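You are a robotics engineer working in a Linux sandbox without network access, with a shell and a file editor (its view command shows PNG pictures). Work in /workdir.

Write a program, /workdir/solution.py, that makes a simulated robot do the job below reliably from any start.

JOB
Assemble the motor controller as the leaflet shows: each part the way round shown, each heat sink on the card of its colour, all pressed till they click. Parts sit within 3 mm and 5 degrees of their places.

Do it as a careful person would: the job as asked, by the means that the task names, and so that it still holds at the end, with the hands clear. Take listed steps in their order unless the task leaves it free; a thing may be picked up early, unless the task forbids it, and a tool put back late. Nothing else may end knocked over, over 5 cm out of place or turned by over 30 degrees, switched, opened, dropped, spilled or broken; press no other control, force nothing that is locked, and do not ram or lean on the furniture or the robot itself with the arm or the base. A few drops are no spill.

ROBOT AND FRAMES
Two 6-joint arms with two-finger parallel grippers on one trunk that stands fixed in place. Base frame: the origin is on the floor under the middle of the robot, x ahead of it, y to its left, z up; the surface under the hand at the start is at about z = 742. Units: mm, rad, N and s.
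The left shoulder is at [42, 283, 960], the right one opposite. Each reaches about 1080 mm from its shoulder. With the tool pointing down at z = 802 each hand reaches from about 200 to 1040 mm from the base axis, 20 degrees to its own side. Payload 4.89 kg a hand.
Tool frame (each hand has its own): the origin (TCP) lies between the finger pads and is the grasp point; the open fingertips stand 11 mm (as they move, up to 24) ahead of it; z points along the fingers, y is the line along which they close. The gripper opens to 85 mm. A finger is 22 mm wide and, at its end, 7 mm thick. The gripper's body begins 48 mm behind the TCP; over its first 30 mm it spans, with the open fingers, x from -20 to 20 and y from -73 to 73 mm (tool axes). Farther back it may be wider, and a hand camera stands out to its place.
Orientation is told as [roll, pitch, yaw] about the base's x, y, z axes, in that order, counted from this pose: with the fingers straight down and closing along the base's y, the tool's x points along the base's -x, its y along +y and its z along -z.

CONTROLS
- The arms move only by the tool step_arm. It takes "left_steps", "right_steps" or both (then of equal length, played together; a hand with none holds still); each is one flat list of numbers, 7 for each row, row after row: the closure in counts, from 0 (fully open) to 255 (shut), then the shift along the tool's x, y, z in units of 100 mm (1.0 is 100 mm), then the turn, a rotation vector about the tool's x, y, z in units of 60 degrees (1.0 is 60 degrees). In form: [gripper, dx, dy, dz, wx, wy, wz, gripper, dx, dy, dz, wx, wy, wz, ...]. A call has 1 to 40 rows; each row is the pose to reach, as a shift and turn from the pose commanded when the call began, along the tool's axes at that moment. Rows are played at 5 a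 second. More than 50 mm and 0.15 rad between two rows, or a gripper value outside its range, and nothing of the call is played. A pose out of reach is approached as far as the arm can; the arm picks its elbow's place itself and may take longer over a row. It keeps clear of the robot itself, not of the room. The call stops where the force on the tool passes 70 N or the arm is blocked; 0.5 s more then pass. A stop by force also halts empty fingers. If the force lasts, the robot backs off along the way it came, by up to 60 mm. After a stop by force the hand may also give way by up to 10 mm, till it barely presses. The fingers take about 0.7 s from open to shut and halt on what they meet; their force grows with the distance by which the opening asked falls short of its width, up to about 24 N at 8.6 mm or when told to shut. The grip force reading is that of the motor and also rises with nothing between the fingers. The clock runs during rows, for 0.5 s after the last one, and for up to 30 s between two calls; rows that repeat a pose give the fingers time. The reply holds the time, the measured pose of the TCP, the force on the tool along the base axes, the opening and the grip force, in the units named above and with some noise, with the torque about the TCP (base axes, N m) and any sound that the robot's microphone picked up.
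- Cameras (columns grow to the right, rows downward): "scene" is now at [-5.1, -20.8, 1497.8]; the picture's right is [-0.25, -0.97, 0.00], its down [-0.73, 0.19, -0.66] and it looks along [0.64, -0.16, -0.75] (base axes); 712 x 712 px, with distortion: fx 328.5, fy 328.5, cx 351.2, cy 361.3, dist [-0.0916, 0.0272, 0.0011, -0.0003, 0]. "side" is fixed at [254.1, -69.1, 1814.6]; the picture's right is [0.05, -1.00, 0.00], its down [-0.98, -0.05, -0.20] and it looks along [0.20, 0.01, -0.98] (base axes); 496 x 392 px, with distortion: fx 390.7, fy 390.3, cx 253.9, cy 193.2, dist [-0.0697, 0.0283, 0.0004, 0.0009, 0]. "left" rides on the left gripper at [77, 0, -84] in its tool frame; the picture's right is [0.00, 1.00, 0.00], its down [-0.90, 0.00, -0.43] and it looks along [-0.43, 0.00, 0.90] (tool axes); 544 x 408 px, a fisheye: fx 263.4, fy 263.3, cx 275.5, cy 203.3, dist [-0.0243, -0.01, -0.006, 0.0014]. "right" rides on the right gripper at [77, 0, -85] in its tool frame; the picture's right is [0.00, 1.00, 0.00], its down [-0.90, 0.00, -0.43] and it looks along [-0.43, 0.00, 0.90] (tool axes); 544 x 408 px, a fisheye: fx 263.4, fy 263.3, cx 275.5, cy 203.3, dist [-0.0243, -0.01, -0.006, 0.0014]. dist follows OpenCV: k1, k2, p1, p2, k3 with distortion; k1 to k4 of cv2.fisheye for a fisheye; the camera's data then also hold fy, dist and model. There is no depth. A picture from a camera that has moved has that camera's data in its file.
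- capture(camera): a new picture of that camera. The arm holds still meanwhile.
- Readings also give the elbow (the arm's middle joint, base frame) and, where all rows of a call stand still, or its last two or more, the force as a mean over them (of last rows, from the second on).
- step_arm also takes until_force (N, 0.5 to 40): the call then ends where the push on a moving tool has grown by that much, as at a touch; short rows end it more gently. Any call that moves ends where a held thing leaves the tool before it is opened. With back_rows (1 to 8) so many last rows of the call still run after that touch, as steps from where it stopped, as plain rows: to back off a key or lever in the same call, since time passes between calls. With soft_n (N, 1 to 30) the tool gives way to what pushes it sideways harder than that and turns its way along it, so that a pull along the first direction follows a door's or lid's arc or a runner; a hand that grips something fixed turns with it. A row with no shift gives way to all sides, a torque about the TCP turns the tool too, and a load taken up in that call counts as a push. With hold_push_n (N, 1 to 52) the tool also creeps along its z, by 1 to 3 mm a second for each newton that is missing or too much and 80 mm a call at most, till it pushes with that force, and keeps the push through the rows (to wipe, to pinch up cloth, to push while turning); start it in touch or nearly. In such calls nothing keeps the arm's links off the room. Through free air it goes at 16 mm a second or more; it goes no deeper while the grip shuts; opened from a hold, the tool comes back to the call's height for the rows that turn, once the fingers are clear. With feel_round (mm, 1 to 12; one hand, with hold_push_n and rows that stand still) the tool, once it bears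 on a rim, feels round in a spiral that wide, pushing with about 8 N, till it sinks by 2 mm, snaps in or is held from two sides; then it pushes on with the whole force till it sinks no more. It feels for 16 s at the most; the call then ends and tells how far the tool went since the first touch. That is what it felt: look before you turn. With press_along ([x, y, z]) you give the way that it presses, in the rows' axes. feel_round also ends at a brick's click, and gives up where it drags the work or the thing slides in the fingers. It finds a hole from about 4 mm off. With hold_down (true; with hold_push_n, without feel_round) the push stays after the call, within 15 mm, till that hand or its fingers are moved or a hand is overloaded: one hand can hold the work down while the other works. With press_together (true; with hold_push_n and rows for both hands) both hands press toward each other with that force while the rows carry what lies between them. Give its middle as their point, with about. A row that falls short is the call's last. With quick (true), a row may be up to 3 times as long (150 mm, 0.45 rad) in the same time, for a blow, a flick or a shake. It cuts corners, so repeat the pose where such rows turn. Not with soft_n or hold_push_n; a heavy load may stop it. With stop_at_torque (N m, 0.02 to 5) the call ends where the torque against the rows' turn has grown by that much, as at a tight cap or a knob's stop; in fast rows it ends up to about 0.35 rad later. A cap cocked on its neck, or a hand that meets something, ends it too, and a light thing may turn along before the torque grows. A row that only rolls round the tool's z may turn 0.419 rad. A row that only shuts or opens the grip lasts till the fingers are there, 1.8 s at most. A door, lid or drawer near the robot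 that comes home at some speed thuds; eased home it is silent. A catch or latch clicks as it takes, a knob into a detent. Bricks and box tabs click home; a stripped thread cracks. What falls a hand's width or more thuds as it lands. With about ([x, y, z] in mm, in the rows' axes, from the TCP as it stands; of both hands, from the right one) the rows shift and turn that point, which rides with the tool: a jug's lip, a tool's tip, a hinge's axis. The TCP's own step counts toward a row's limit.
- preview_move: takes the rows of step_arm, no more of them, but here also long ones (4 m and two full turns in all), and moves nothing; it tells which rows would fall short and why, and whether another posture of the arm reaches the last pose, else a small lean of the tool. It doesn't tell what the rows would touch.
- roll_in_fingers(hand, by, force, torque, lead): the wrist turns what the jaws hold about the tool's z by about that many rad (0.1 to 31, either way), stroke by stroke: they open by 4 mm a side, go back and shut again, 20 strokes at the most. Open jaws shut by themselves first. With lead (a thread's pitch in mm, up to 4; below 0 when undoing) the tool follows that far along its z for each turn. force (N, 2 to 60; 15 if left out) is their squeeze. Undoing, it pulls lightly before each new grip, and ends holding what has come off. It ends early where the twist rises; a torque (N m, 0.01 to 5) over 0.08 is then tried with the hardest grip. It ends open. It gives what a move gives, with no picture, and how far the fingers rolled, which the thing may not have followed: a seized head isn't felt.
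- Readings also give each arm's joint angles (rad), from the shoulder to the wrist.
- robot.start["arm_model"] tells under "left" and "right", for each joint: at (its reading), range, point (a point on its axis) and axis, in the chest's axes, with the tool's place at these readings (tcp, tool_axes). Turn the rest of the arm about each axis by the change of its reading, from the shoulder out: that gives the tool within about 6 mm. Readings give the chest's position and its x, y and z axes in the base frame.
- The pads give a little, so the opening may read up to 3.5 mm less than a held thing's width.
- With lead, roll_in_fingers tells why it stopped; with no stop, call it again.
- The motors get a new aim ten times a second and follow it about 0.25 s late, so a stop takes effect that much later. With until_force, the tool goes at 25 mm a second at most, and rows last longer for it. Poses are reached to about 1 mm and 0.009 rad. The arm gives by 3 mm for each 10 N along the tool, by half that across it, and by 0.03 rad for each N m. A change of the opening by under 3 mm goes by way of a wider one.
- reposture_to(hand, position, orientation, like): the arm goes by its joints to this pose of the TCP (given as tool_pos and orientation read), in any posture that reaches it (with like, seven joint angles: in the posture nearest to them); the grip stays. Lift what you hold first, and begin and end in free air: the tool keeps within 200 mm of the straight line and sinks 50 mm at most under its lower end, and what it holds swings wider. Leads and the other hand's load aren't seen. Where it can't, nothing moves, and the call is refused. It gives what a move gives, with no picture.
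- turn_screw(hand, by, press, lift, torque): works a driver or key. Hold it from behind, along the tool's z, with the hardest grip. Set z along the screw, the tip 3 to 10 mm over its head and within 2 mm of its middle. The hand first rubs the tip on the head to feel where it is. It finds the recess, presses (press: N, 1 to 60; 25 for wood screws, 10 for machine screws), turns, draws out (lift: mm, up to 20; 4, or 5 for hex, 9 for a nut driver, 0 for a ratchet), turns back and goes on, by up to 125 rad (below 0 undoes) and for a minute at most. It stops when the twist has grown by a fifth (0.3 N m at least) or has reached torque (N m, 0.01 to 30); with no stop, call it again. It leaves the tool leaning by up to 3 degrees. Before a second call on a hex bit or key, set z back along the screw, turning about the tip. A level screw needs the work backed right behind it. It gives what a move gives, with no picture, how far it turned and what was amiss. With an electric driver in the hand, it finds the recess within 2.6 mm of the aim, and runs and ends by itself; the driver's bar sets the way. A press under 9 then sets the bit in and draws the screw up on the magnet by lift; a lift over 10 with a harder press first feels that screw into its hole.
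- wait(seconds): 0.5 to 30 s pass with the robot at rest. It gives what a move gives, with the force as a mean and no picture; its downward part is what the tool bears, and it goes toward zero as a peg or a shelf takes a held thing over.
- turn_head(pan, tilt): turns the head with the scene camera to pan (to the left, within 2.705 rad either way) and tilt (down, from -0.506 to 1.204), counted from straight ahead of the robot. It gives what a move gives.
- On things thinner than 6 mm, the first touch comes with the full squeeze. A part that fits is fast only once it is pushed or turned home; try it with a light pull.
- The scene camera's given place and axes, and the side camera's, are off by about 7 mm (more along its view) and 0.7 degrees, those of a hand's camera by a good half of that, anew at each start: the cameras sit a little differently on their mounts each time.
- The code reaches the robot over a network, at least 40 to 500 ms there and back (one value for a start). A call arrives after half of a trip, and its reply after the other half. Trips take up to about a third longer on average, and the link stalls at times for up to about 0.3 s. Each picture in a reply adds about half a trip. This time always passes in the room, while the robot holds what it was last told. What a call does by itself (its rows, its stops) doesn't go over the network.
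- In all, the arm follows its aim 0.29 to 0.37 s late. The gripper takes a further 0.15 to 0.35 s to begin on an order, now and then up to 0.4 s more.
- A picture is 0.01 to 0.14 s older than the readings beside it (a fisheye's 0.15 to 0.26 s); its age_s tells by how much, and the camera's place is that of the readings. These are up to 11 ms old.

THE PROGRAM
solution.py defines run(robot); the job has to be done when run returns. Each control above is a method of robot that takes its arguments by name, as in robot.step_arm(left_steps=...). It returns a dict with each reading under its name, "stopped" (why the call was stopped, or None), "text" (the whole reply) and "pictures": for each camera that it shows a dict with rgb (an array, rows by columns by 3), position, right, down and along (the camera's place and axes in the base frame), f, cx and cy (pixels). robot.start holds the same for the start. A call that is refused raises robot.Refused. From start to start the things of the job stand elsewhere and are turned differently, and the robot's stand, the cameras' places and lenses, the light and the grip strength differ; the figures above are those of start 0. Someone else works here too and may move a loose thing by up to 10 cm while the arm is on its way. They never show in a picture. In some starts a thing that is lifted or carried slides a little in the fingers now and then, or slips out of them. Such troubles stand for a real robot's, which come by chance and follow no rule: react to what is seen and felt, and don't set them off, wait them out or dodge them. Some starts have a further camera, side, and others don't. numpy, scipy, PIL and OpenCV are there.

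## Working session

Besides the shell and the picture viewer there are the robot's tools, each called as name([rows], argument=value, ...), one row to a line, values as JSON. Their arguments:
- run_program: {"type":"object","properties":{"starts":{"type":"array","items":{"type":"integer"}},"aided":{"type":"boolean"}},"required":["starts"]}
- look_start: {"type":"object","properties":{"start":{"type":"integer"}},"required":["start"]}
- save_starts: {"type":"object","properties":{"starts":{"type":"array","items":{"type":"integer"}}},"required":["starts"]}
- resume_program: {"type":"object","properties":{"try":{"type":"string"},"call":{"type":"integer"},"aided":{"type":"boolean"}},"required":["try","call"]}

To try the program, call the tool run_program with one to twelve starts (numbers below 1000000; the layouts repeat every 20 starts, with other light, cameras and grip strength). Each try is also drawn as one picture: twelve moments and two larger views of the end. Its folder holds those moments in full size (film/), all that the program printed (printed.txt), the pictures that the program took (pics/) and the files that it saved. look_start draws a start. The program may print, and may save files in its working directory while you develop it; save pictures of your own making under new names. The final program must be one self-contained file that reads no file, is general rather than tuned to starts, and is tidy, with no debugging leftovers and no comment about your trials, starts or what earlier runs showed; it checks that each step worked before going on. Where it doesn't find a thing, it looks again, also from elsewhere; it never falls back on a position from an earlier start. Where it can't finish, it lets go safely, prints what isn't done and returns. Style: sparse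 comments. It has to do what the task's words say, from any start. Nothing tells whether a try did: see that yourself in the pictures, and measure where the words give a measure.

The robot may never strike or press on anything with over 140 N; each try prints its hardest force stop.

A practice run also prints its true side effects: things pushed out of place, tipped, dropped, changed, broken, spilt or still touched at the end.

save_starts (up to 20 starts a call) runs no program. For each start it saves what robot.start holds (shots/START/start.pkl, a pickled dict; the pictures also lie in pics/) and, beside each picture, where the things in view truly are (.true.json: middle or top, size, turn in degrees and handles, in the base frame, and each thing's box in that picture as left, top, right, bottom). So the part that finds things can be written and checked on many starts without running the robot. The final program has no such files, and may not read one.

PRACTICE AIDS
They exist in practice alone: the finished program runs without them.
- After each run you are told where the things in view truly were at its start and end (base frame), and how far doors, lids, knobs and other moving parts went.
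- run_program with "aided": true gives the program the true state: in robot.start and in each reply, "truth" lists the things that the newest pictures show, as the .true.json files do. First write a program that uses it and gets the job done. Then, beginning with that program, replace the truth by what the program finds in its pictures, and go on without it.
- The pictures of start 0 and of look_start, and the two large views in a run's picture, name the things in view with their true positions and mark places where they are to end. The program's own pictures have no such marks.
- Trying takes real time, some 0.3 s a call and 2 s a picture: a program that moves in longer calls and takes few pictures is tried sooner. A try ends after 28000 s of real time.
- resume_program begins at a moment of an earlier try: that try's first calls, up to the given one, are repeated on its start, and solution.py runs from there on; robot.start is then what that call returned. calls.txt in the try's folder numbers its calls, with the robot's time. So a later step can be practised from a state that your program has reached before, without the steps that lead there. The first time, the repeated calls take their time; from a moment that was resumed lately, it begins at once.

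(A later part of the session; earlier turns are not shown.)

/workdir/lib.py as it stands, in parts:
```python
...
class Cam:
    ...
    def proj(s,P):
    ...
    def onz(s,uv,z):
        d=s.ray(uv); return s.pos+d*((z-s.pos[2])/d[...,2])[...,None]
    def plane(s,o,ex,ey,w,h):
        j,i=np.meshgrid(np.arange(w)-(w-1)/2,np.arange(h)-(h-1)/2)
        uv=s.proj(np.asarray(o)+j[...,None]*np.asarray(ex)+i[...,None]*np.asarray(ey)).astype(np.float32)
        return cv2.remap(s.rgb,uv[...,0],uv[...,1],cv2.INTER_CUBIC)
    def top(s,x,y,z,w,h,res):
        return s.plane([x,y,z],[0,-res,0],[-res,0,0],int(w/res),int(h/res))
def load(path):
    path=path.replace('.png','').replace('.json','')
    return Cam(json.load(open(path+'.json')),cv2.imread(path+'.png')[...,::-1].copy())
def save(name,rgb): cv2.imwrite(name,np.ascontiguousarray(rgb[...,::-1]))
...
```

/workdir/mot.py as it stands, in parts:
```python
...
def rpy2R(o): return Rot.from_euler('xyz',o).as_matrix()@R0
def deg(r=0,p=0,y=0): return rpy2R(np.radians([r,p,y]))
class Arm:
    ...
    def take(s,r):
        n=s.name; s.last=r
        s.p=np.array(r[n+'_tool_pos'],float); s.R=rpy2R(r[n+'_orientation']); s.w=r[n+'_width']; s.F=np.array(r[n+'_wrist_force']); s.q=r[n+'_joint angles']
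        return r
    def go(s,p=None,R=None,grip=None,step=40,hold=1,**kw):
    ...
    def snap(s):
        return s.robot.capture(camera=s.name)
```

```bash
cd /workdir; cat > ba.py <<'E'
from lib import *
import copy,sys
from scipy.optimize import least_squares
np.set_printoptions(precision=3,suppress=True,linewidth=200)
L=pickle.load(open('runs/004_start0/log.pkl','rb'))
def corr(c,x,intr=None):
    c=copy.copy(c); c.pos=c.pos+c.R@x[:3]; c.R=c.R@Rot.from_rotvec(x[3:6]*1e-3).as_matrix()
    if intr is not None:
        c.f+=intr[0]; c.fy+=intr[1]; c.cx+=intr[2]; c.cy+=intr[3]; c.dist=c.dist+np.r_[intr[4:6]*1e-3,0,0]
    return c
V=[d for d in L if d['tag'] in('cal','board')]
cams=[Cam(d['pic']) for d in V]; hand=[int(d['hand']=='left') for d in V]
X=np.zeros((2,6)); Z=760.; res=.4; C=np.array([565,-148.]); W,H=700,460
def gray(c): 
    g=cv2.cvtColor(c.top(*C,Z,W*res,H*res,res),cv2.COLOR_RGB2GRAY).astype(np.float32); g=np.log(g+20)
    return cv2.GaussianBlur(g,(0,0),1)-cv2.GaussianBlur(g,(0,0),5)
for it,S in enumerate((20,8,4,3)):
    cc=[corr(c,X[h]) for c,h in zip(cams,hand)]; G=[gray(c) for c in cc]
    ref=G[1] if it<2 else np.median(G,0).astype(np.float32)
    obs=[]; pts=[]
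    for i in range(60,H-60,16):
        for j in range(64,W-64,16):
            t=ref[i-12:i+13,j-12:j+13]
            ev=cv2.cornerMinEigenVal(t,21)[12,12]
            if ev<2e-4: continue
            o=[]
            for k,g in enumerate(G):
                m=cv2.matchTemplate(g[i-12-S:i+13+S,j-12-S:j+13+S],t,cv2.TM_CCOEFF_NORMED)
                a,b=np.unravel_index(m.argmax(),m.shape)
                if m[a,b]<.88 or min(a,b)==0 or max(a,b)==2*S: continue
                da=(m[a-1,b]-m[a+1,b])/2/(m[a-1,b]+m[a+1,b]-2*m[a,b]); db=(m[a,b-1]-m[a,b+1])/2/(m[a,b-1]+m[a,b+1]-2*m[a,b])
                P=np.array([C[0]-(i+a-S+da-(H-1)/2)*res,C[1]-(j+b-S+db-(W-1)/2)*res,Z])
                o.append((len(pts),k,*cc[k].proj(P)))
            if len(o)>=6: obs+=o; pts.append(1)
    obs=np.array(obs); pi=obs[:,0].astype(int); ki=obs[:,1].astype(int)
    def f(x,mode=0):
        P=np.zeros((len(obs),2))
        for k,c in enumerate(cams):
            c=corr(c,x[6*hand[k]:6*hand[k]+6],x[13:19] if mode==1 else None); m=ki==k
            P[m]=c.onz(obs[m,2:],x[12])[:,:2]
        M=np.stack([np.bincount(pi,P[:,a])/np.bincount(pi) for a in (0,1)],1)
        return (P-M[pi]).ravel()
    s=least_squares(f,np.r_[X.ravel(),Z],loss='soft_l1',f_scale=.1); X=s.x[:12].reshape(2,6); Z=s.x[12]
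    r=s.fun.reshape(-1,2); print(len(pts),len(obs),X,Z,np.median(abs(r)))
for k in range(len(cams)): print(k,hand[k],(ki==k).sum(),np.median(r[ki==k],0),np.median(abs(r[ki==k]),0))
s=least_squares(f,np.r_[X.ravel(),Z,np.zeros(6)],loss='soft_l1',f_scale=.1,args=(1,)); print(s.x,np.median(abs(s.fun)))
pickle.dump((X,Z),open('cal0.pkl','wb'))
cc=[corr(c,X[h]) for c,h in zip(cams,hand)]
save('v/a.png',np.median([c.top(*C,Z,280,190,.16) for c in cc],0).astype(np.uint8))
E
python3 ba.py
```

```text
464 6441 [[ 1.447 -3.863  5.111 -8.713 -3.089 -5.105]
 [-2.055  1.727  1.283 11.32   3.321 -2.071]] 764.4311610820635 0.21129309518252626
435 5787 [[ 1.526 -3.883  5.098 -8.716 -3.418 -4.97 ]
 [-1.634  0.761  1.139  6.955  1.537 -1.912]] 764.3016347913995 0.18276805806466712
374 5951 [[ 1.494 -3.844  5.148 -8.616 -3.328 -4.93 ]
 [-1.484  0.605  1.167  6.197  0.748 -1.842]] 764.1324175132513 0.14391211108625157
367 5633 [[ 1.517 -3.755  5.113 -8.209 -3.355 -4.441]
 [-1.904  1.25   1.086  8.404  2.463 -1.096]] 764.0911270729648 0.11633574167490224
0 0 295 [0.206 0.002] [0.207 0.071]
1 0 329 [-0.153  0.029] [0.156 0.075]
2 0 313 [-0.021 -0.087] [0.059 0.101]
3 0 267 [0.166 0.06 ] [0.17 0.08]
4 0 321 [0.062 0.108] [0.079 0.117]
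5 0 325 [0.109 0.138] [0.125 0.142]
6 0 167 [-0.304 -0.081] [0.316 0.099]
7 0 321 [0.066 0.007] [0.07  0.057]
8 0 293 [ 0.147 -0.03 ] [0.152 0.076]
9 0 323 [0.007 0.011] [0.062 0.054]
10 0 278 [0.375 0.194] [0.376 0.206]
11 0 255 [0.079 0.169] [0.089 0.169]
12 0 215 [-0.283  0.194] [0.283 0.201]
13 0 245 [ 0.006 -0.115] [0.049 0.125]
14 0 243 [0.134 0.049] [0.134 0.069]
15 0 255 [-0.009  0.029] [0.055 0.079]
16 1 255 [0.089 0.113] [0.147 0.125]
17 1 298 [-0.12  -0.121] [0.152 0.162]
18 1 297 [-0.007 -0.619] [0.075 0.619]
19 1 54 [-0.483 -0.968] [0.483 0.968]
20 1 284 [-0.694 -0.007] [0.694 0.067]
[  1.516  -3.829   4.907  -7.43   -1.688  -4.505  -1.913   1.074   0.842   8.769   4.169  -1.104 764.103   0.191   0.396   0.424  -0.292   0.019  -0.182] 0.11597148415347647
```

View /workdir/v/a.png

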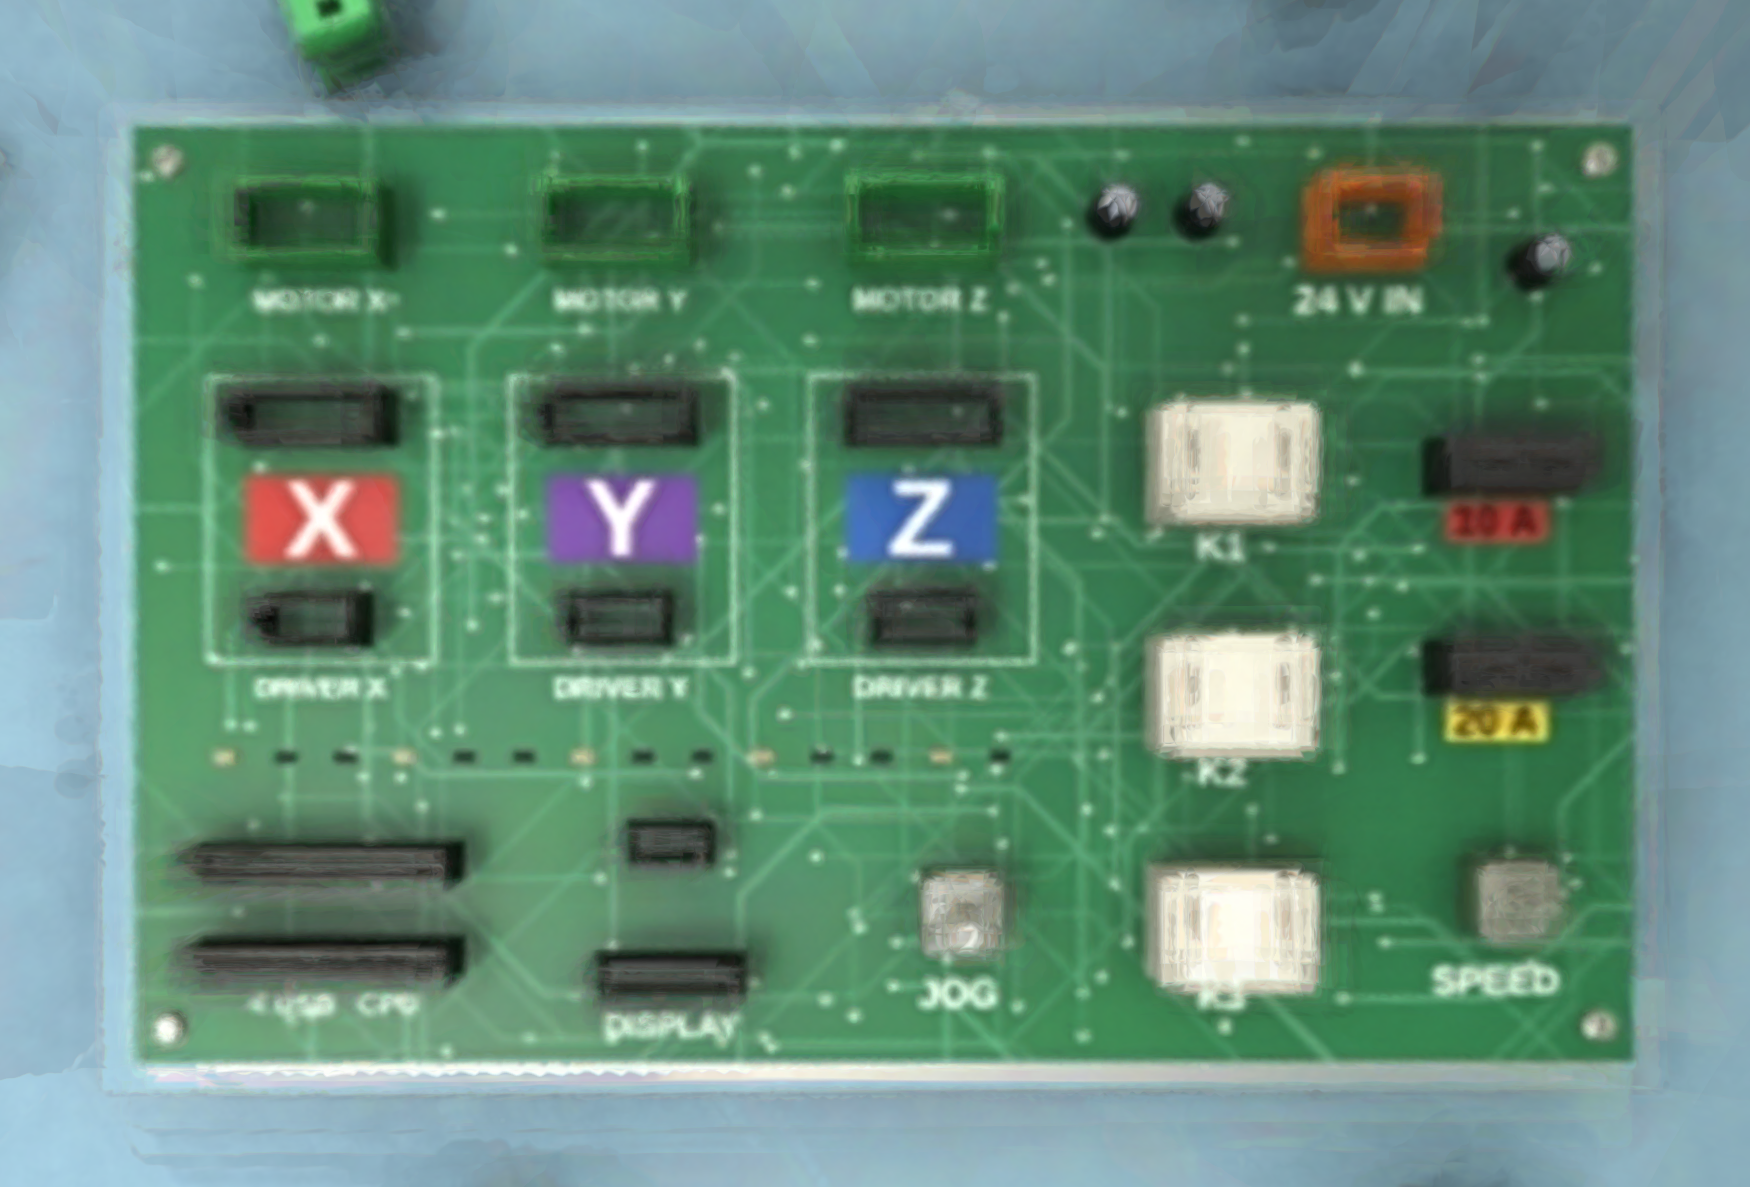

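```bash
cd /workdir; cat >> ba.py <<'E'
print('--- per hand, camera data vs tool readings')
Rtc=np.array([[0,1,0],[-.9026,0,-.4305],[-.4305,0,.9026]]).T
def fromtool(d):
    c=Cam(d['pic']); h=d['hand']; R=rpy2R(d['last'][h+'_orientation']); c.pos=np.array(d['last'][h+'_tool_pos'])+R@[77,0,-85]; c.R=R@Rtc; return c
for name,cams in (('cam',[Cam(d['pic']) for d in V]),('tool',[fromtool(d) for d in V])):
    def f(x):
        P=np.zeros((len(obs),2))
        for k,c in enumerate(cams):
            c=corr(c,x[6*hand[k]:6*hand[k]+6]); m=ki==k
            if hand[k]: c.pos=c.pos+x[13:16]; 
            P[m]=c.onz(obs[m,2:],x[12])[:,:2]
        M=np.stack([np.bincount(pi,P[:,a])/np.bincount(pi) for a in (0,1)],1)
        return (P-M[pi]).ravel()
    s=least_squares(f,np.r_[X.ravel(),Z,0,0,0],loss='soft_l1',f_scale=.1); r=s.fun.reshape(-1,2)
    print(name,s.x,np.median(abs(r)))
    print(np.array([np.median(r[ki==k],0) for k in range(len(cams))]).T)
E
python3 ba.py | sed -n '/---/,$p'
```

```text
--- per hand, camera data vs tool readings
cam [  1.557  -3.629   5.213  -7.509  -3.469  -3.954  -1.765  -0.167   0.619   3.766  -0.165   0.289 763.901   0.651   0.595  -0.333] 0.09605014290981728
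[[ 0.205 -0.248 -0.081  0.077  0.016  0.036 -0.275  0.024  0.077 -0.039  0.265  0.003 -0.322  0.001  0.099 -0.077  0.138  0.076 -0.051 -0.251 -0.055]
 [-0.045 -0.004 -0.115  0.023  0.036  0.08  -0.124 -0.052 -0.116 -0.023  0.136  0.145  0.236 -0.132 -0.01  -0.064  0.163 -0.078  0.054 -0.081 -0.083]]
tool [  1.533  -3.507   5.814  -6.691  -3.24   -2.363  -1.496  -0.52    1.836   3.219  -0.553   2.236 763.661  -0.009  -0.1    -0.242] 0.09827588877976723
[[-0.076 -0.049 -0.108  0.133 -0.012  0.318  0.235 -0.032 -0.117 -0.084  0.092 -0.252 -0.091 -0.006  0.137  0.054 -0.073 -0.03   0.019 -0.041  0.023]
 [ 0.163 -0.043 -0.065 -0.073 -0.081 -0.003 -0.154 -0.047 -0.028 -0.063  0.164  0.222  0.125 -0.138  0.012  0.006 -0.048  0.006  0.024 -0.179  0.019]]
```

```bash
cd /workdir; cat >> lib.py <<'E'
import copy
RTC=np.array([[0,1,0],[-.9026,0,-.4305],[-.4305,0,.9026]]).T
def corr(c,x):
    c=copy.copy(c); c.pos=c.pos+c.R@x[:3]; c.R=c.R@Rot.from_rotvec(np.array(x[3:6])*1e-3).as_matrix(); return c
X0={'right':np.array([1.533,-3.507,5.814,-6.691,-3.24,-2.363]),'left':np.array([-1.496,-0.52,1.836,3.219,-0.553,2.236])}
def fromtool(d,X=X0):
    c=Cam(d['pic']); h=d['hand']; R=rpy2R(d['last'][h+'_orientation']); c.pos=np.array(d['last'][h+'_tool_pos'])+R@[77,0,-85]; c.R=R@RTC; return corr(c,X[h])
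def grid(ims,n):
    ims=list(ims)
    while len(ims)%n: ims.append(np.zeros_like(ims[0]))
    return np.vstack([np.hstack(ims[i:i+n]) for i in range(0,len(ims),n)])
E
python3 - <<'E'
from lib import *
L=pickle.load(open('runs/004_start0/log.pkl','rb'))
cs=[fromtool(d) for d in L]
ims=[cs[k].top(640,38,752,60,60,.2) for k in (1,3,10,15)]+[cs[k].top(385,-225,760,60,60,.2) for k in (1,13,14,9)]+[cs[k].top(582,105,746,60,60,.2) for k in (1,3,10,15)]
save('v/a.png',grid(ims,4))
E
```

```text
(no output)
```

View /workdir/v/a.png

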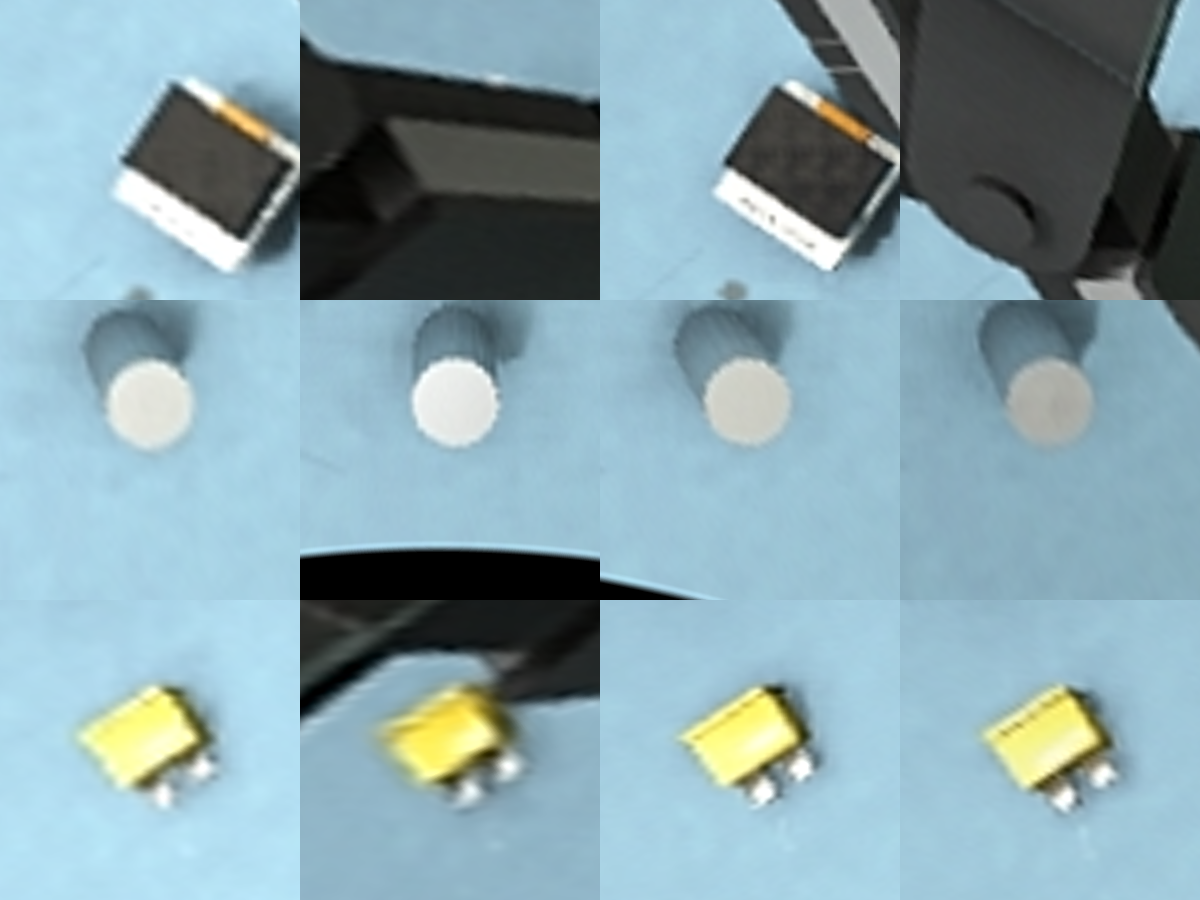

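```bash
cd /workdir; cat >> mot.py <<'E'
import pickle
LOG=[]
def shot(A,tag):
    r=A.snap()
    LOG.append(dict(tag=tag,hand=A.name,pic=r['pictures'][A.name],last={k:v for k,v in A.last.items() if k!="pictures"}))
def look(A,t,dist,yaw,pitch,zmin=812):
    R=deg(0,pitch,yaw); al=R@np.array([-.431,0,.902])
    c=np.array(t)-al*dist; p=c-R@np.array([77,0,-85.])
    assert p[2]>=zmin,p
    r=A.go(p,R,hold=2)
    if r['stopped']: print('STOP',r['stopped'])
def cnt(w): return float(np.clip((85.1-w)*3,0,255))
def tip(w): return float(np.interp(w,[0,8.8,18.4,32.4,45.5,64.9,85.1],[24,24.3,24.3,23.3,21.7,17.7,10.9]))
def wrap(a): return (a+180)%360-180
E
cat mot.py > solution.py; cat >> solution.py <<'E'
def run(robot):
    A=Arm(robot,'right'); L=Arm(robot,'left')
    Rl=deg(-55,0,0); P=np.array([520,-120,1020.])
    L.go([500,250,1050],Rl)
    items=[('green',445,-81,51+90,22,752),('orange',558,-371,103+90,16,752),('card',377,-42,-62+90,34,744.5),('sink',421,-173,-33+90,30,750),('relay',447,-243,-28+90,22,756),('cpu',475,100,-152,18,745),('display',635.4,26.6,58+90,27,745),('knob',394.4,-225,0,17,750),('fuse',582,105,123+90,19,742.7)]
    for name,x,y,yaw,w,zt in items:
        yaw=(yaw+90)%180-90; R=deg(0,0,yaw); z=zt+tip(w)
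        A.go([x,y,860],R,grip=cnt(w+14),hold=2); shot(A,name+'_above')
        A.go([x,y,z+15],R); A.go([x,y,z],R,hold=2); shot(A,name+'_open')
        A.go([x,y,z],R,grip=255,hold=5); print(name,A.p,A.w,A.last['right_grip_force'],A.F); 
        A.go([x,y,z+40],R,hold=2); shot(A,name+'_held'); print(A.w)
        A.go([x,y,880],R)
        for roll,spin in ((35,0),(35,90),(35,-90),(70,0),(70,90)):
            Rr=deg(roll,0,0)@Rot.from_euler('z',spin,degrees=True).as_matrix()
            r=A.go(P-Rr[:,2]*tip(w),Rr,hold=2)
            if r['stopped']: print(r['stopped'])
            if (roll,spin)==(35,0):
                r=L.go(P-Rl@np.array([70,0,-5.]),Rl,hold=2)
                if r['stopped']: print(r['stopped'])
            L.last=A.last; shot(L,name+'_side'); 
            L.take(A.last)
        A.go(P+[0,-30,-20],deg(35,0,0))
        L.go([500,330,1050],Rl)
        A.go([x,y,880],R); A.go([x,y,z+15],R); A.go([x,y,z+.5],R); A.go(None,R,grip=cnt(w+12),hold=3); A.go([x,y,860],R)
    pickle.dump(LOG,open('log.pkl','wb'))
E
```

```text
(no output)
```

run_program(starts=[0], aided=true)

```text
start 0: the program ran to its end; ended at 480 s after 244 calls; force stops 0; side effects: none; picture: runs/005_start0/film.png
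truly, at the start (base frame, mm): red driver card middle [466.0, 174.0, 750.0], turned 159.0 degrees; red heat sink middle [421.0, -173.0, 750.0], turned -33.0 degrees; purple driver card middle [744.0, 144.0, 750.0], turned -69.0 degrees; purple heat sink middle [641.0, 131.0, 750.0], turned 22.0 degrees; blue driver card middle [377.0, -42.0, 750.0], turned -62.0 degrees; blue heat sink middle [745.0, -42.0, 750.0], turned 82.0 degrees; green terminal block middle [445.0, -81.0, 752.0], turned 51.0 degrees; green terminal block middle [666.0, -59.0, 752.0], turned -160.0 degrees; green terminal block middle [710.0, -100.0, 752.0], turned 30.0 degrees; orange terminal block middle [558.0, -371.0, 752.0], turned 103.0 degrees; black relay middle [727.0, -447.0, 756.0], turned -72.0 degrees; black relay middle [447.0, -243.0, 756.0], turned -28.0 degrees; black relay middle [684.0, -222.0, 756.0], turned -63.0 degrees; red blade fuse middle [720.0, -167.0, 744.0], turned 115.0 degrees; yellow blade fuse middle [582.0, 105.0, 744.0], turned 123.0 degrees; processor module middle [475.0, 100.0, 749.0], turned -152.0 degrees
truly, at the end (base frame, mm): red driver card middle [466.0, 174.0, 750.0], turned 159.0 degrees; red heat sink middle [422.0, -173.0, 750.0], turned -33.0 degrees; purple driver card middle [744.0, 144.0, 750.0], turned -69.0 degrees; purple heat sink middle [641.0, 131.0, 750.0], turned 22.0 degrees; blue driver card middle [376.0, -41.0, 750.0], turned -62.0 degrees; blue heat sink middle [745.0, -42.0, 750.0], turned 82.0 degrees; green terminal block middle [445.0, -82.0, 752.0], turned 51.0 degrees; green terminal block middle [666.0, -59.0, 752.0], turned -160.0 degrees; green terminal block middle [710.0, -100.0, 752.0], turned 30.0 degrees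; orange terminal block middle [558.0, -371.0, 752.0], turned 103.0 degrees; black relay middle [727.0, -447.0, 756.0], turned -72.0 degrees; black relay middle [447.0, -243.0, 756.0], turned -28.0 degrees; black relay middle [684.0, -222.0, 756.0], turned -63.0 degrees; red blade fuse middle [720.0, -167.0, 744.0], turned 115.0 degrees; yellow blade fuse middle [582.0, 105.0, 744.0], turned 124.0 degrees; processor module middle [476.0, 100.0, 749.0], turned -152.0 degrees
green [445.1 -80.6 776.2] 22.0 23.6 [-0.5 -0.1  1.1]
22.0
orange [ 557.9 -371.5  776.8] 15.8 24.0 [-0.3 -0.2  0.2]
15.8
card [378.  -41.5 767.2] 34.0 23.3 [ 0.7  0.3 -0.1]
34.0
sink [ 421.1 -172.7  773.2] 30.0 23.7 [0.7 0.3 0.3]
30.0
relay [ 447.4 -243.4  779.6] 21.7 23.6 [-0.2 -0.2 -0.7]
21.7
cpu [474.6 100.3 768.9] 17.8 23.5 [-0.4  0.2 -1.1]
17.8
display [635.   26.4 768.7] 27.7 23.4 [-0.7 -0.8  1.4]
27.7
knob [ 395.1 -224.9  774.7] 17.9 23.5 [ 0.2 -0.4 -0.5]
17.9
fuse [582.  104.7 767.5] 18.9 24.1 [-0.3  0.4  0. ]
18.9
```

```bash
cd /workdir; ls runs; python3 - <<'E'
from lib import *
L=pickle.load(open('runs/005_start0/log.pkl','rb'))
names=['green','orange','card','sink','relay','cpu','display','knob','fuse']
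def view(c,P,up,res=.14,n=360):
    d=P-c.pos; d/=np.linalg.norm(d); ex=np.cross(d,up); ex/=np.linalg.norm(ex); ey=np.cross(d,ex)
    return c.plane(P,ex*res,ey*res,n,n)
rows=[]
for nm in names:
    ims=[]
    for d in L:
        if d['tag']==nm+'_side':
            c=fromtool(d); R=rpy2R(d['last']['right_orientation']); P=np.array(d['last']['right_tool_pos'])+R[:,2]*24
            ims.append(view(c,P,-R[:,2]))
    rows.append(np.hstack(ims))
save('v/a.png',np.vstack(rows[:3])); save('v/b.png',np.vstack(rows[3:6])); save('v/c.png',np.vstack(rows[6:]))
E
```

```text
002_start0
003_start0
004_start0
005_start0
```

View /workdir/v/a.png

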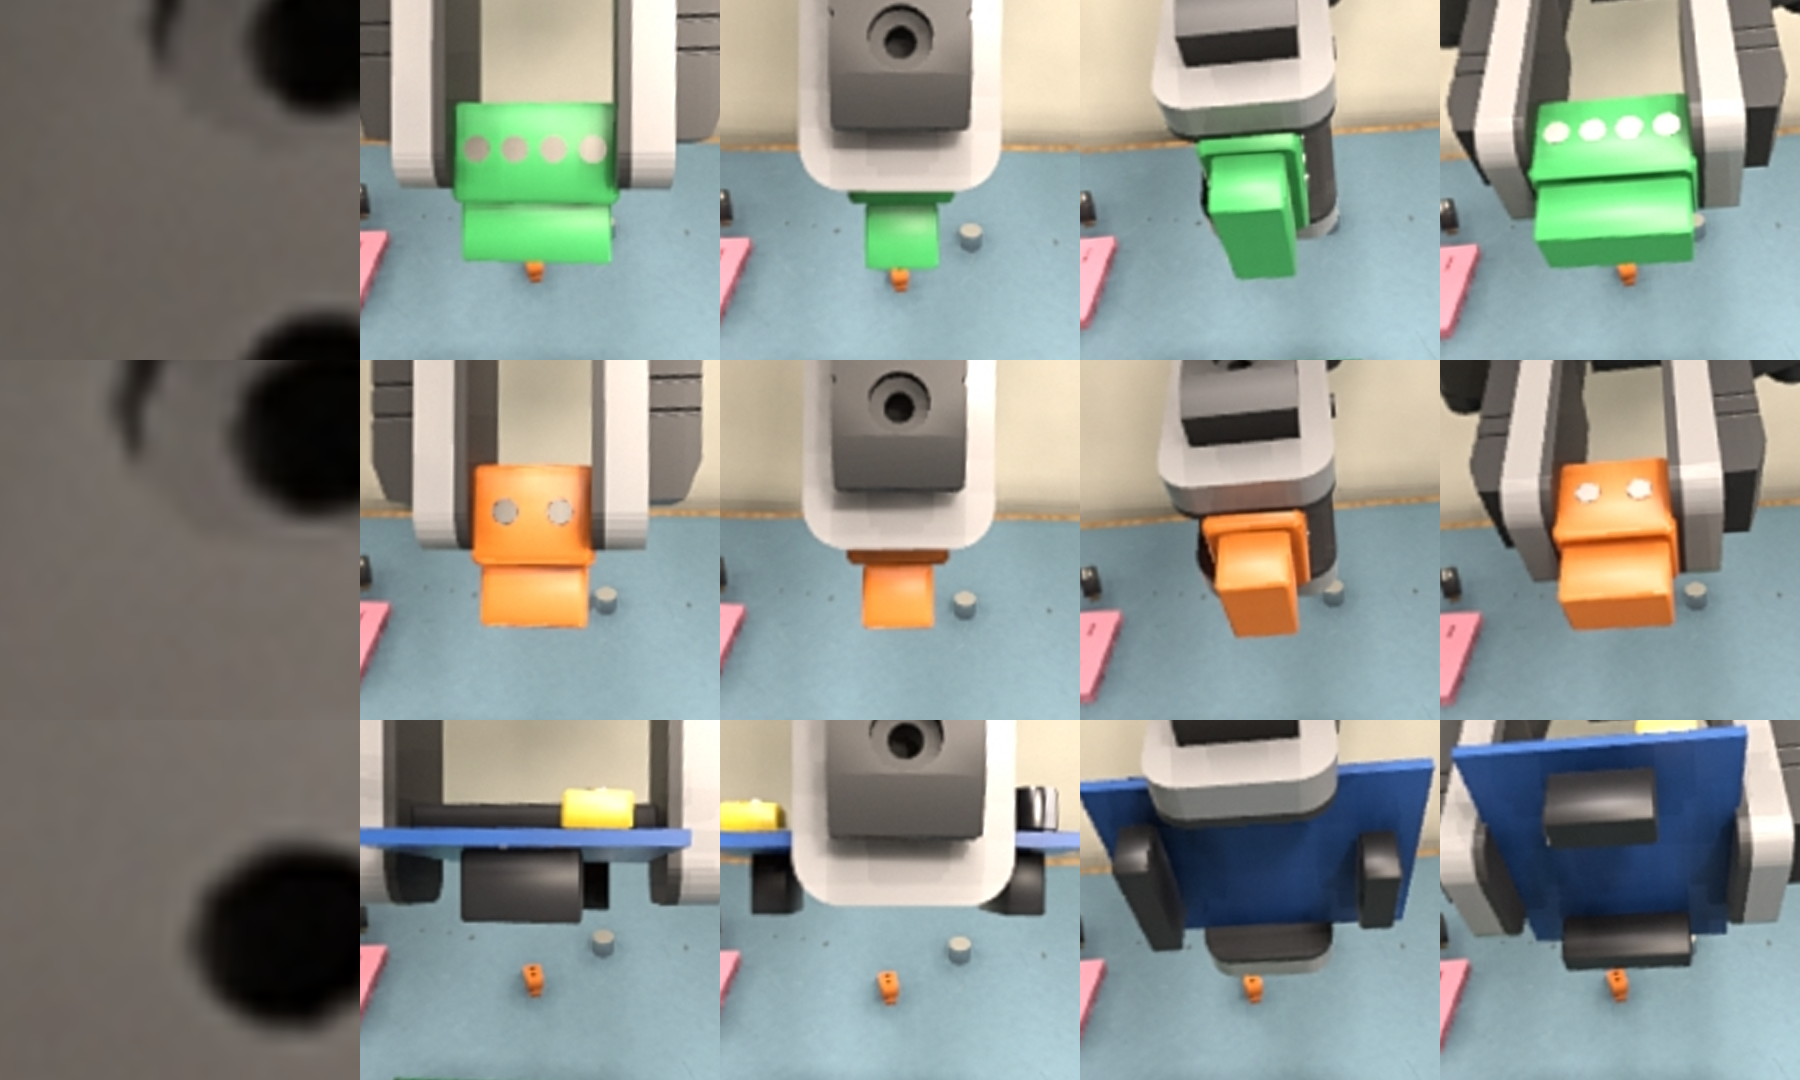

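View /workdir/v/b.png

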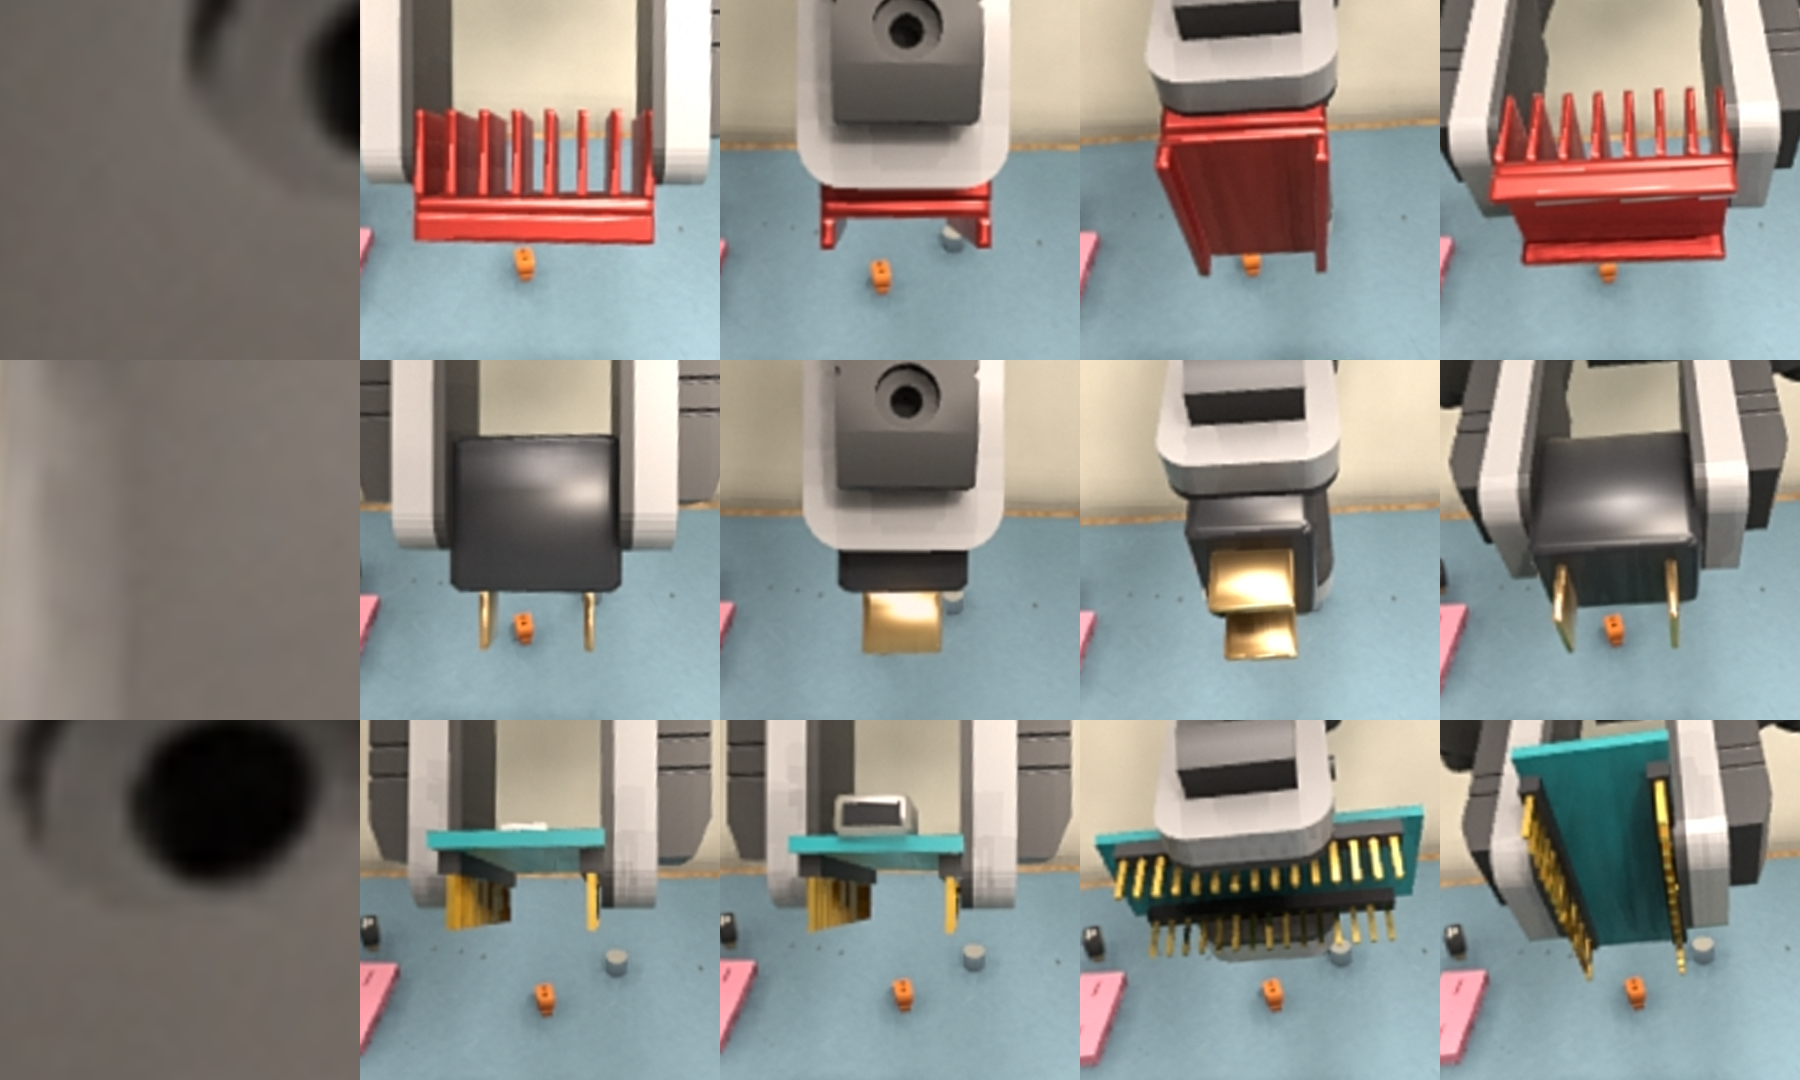

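View /workdir/v/c.png

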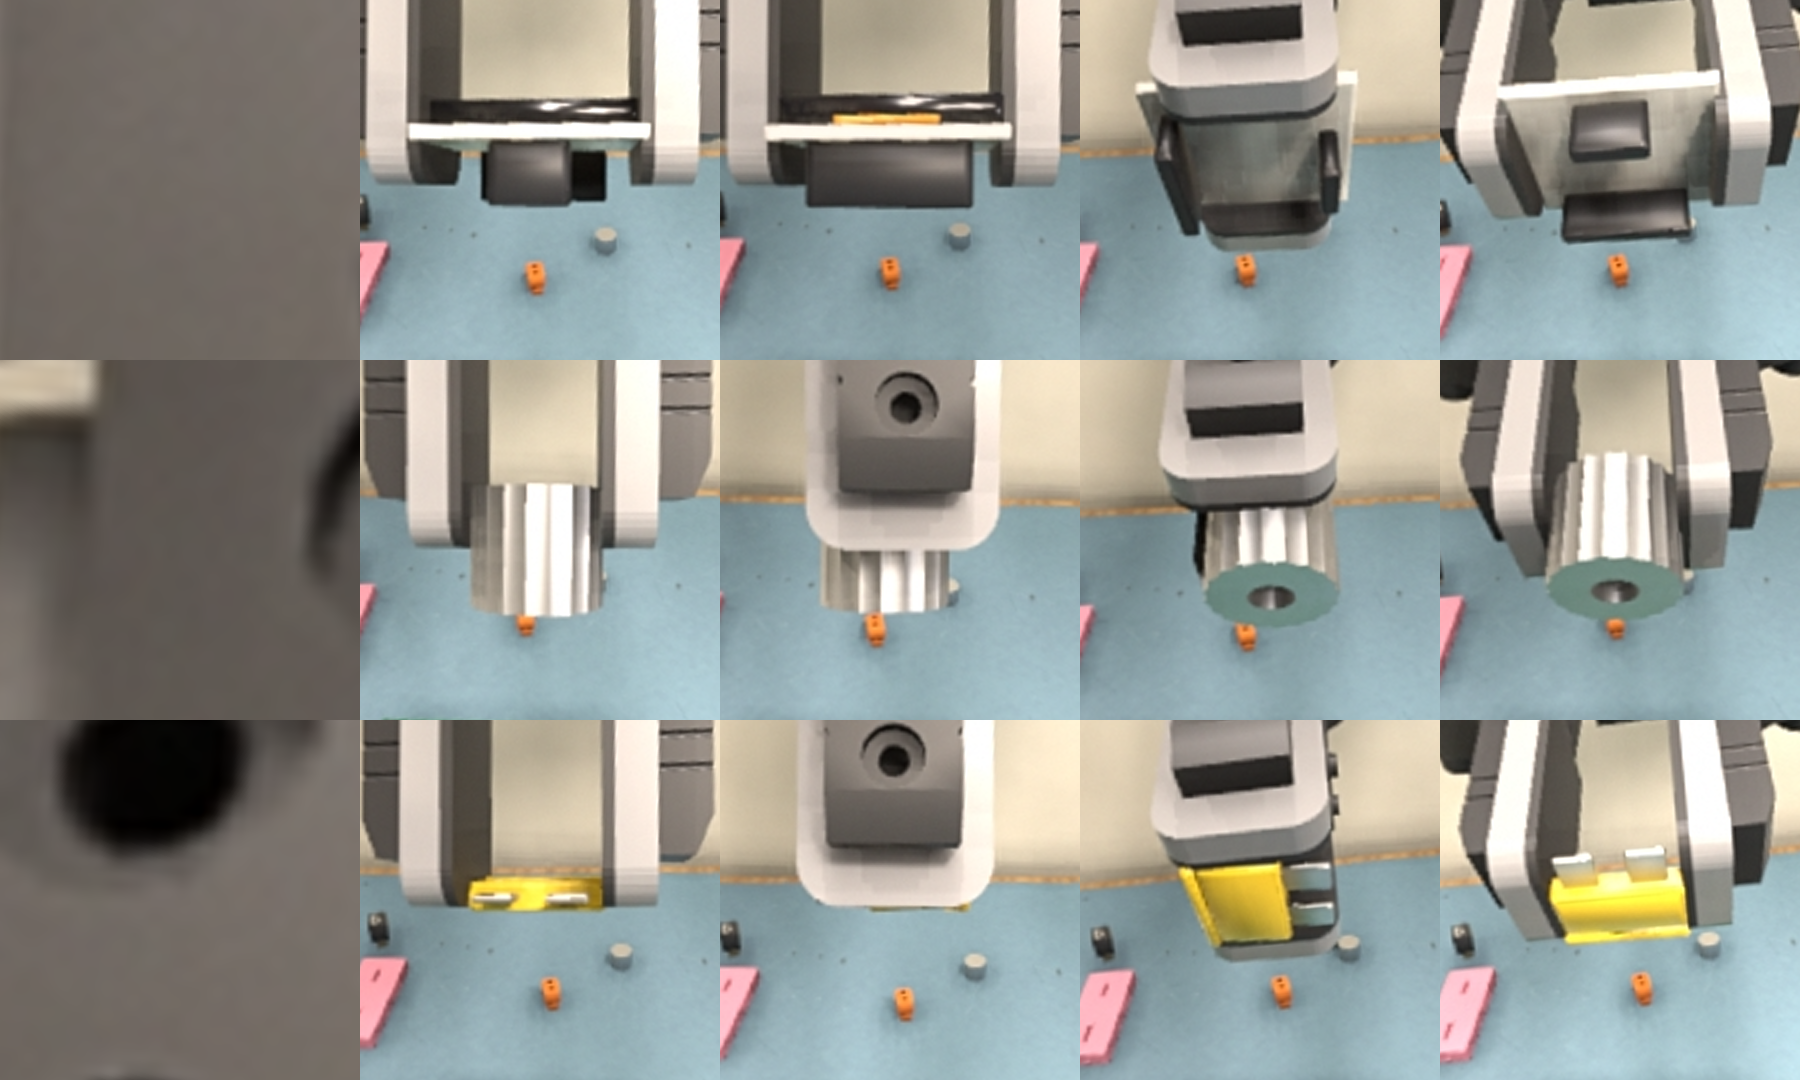

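```bash
cd /workdir; python3 - <<'E'
from lib import *
L=pickle.load(open('runs/005_start0/log.pkl','rb'))
names=['green','orange','card','sink','relay','cpu','display','knob','fuse']
ims=[]
for nm in names:
    for t in ('_open','_held'):
        d=[d for d in L if d['tag']==nm+t][0]
        ims.append(cv2.resize(d['pic']['rgb'][170:330,195:355][::-1,::-1],None,fx=1.9,fy=1.9,interpolation=cv2.INTER_CUBIC))
save('v/a.png',grid(ims,6))
L=pickle.load(open('runs/004_start0/log.pkl','rb'))
cs=[fromtool(d) for d in L]
B=np.array([564.9,-149.5])
def at(k,u,v,z,w=50,h=50): return cs[k].top(B[0]+v,B[1]-u,764+z,w,h,.125)
save('v/b.png',grid([at(10,-90,58,8),at(10,-90,12,7),at(12,76,58,8),at(12,56,20,8),at(12,98,20,8),at(15,-90,-50,7),at(14,-34,-50,7),at(14,12,-50,16)],4))
E
```

```text
(no output)
```

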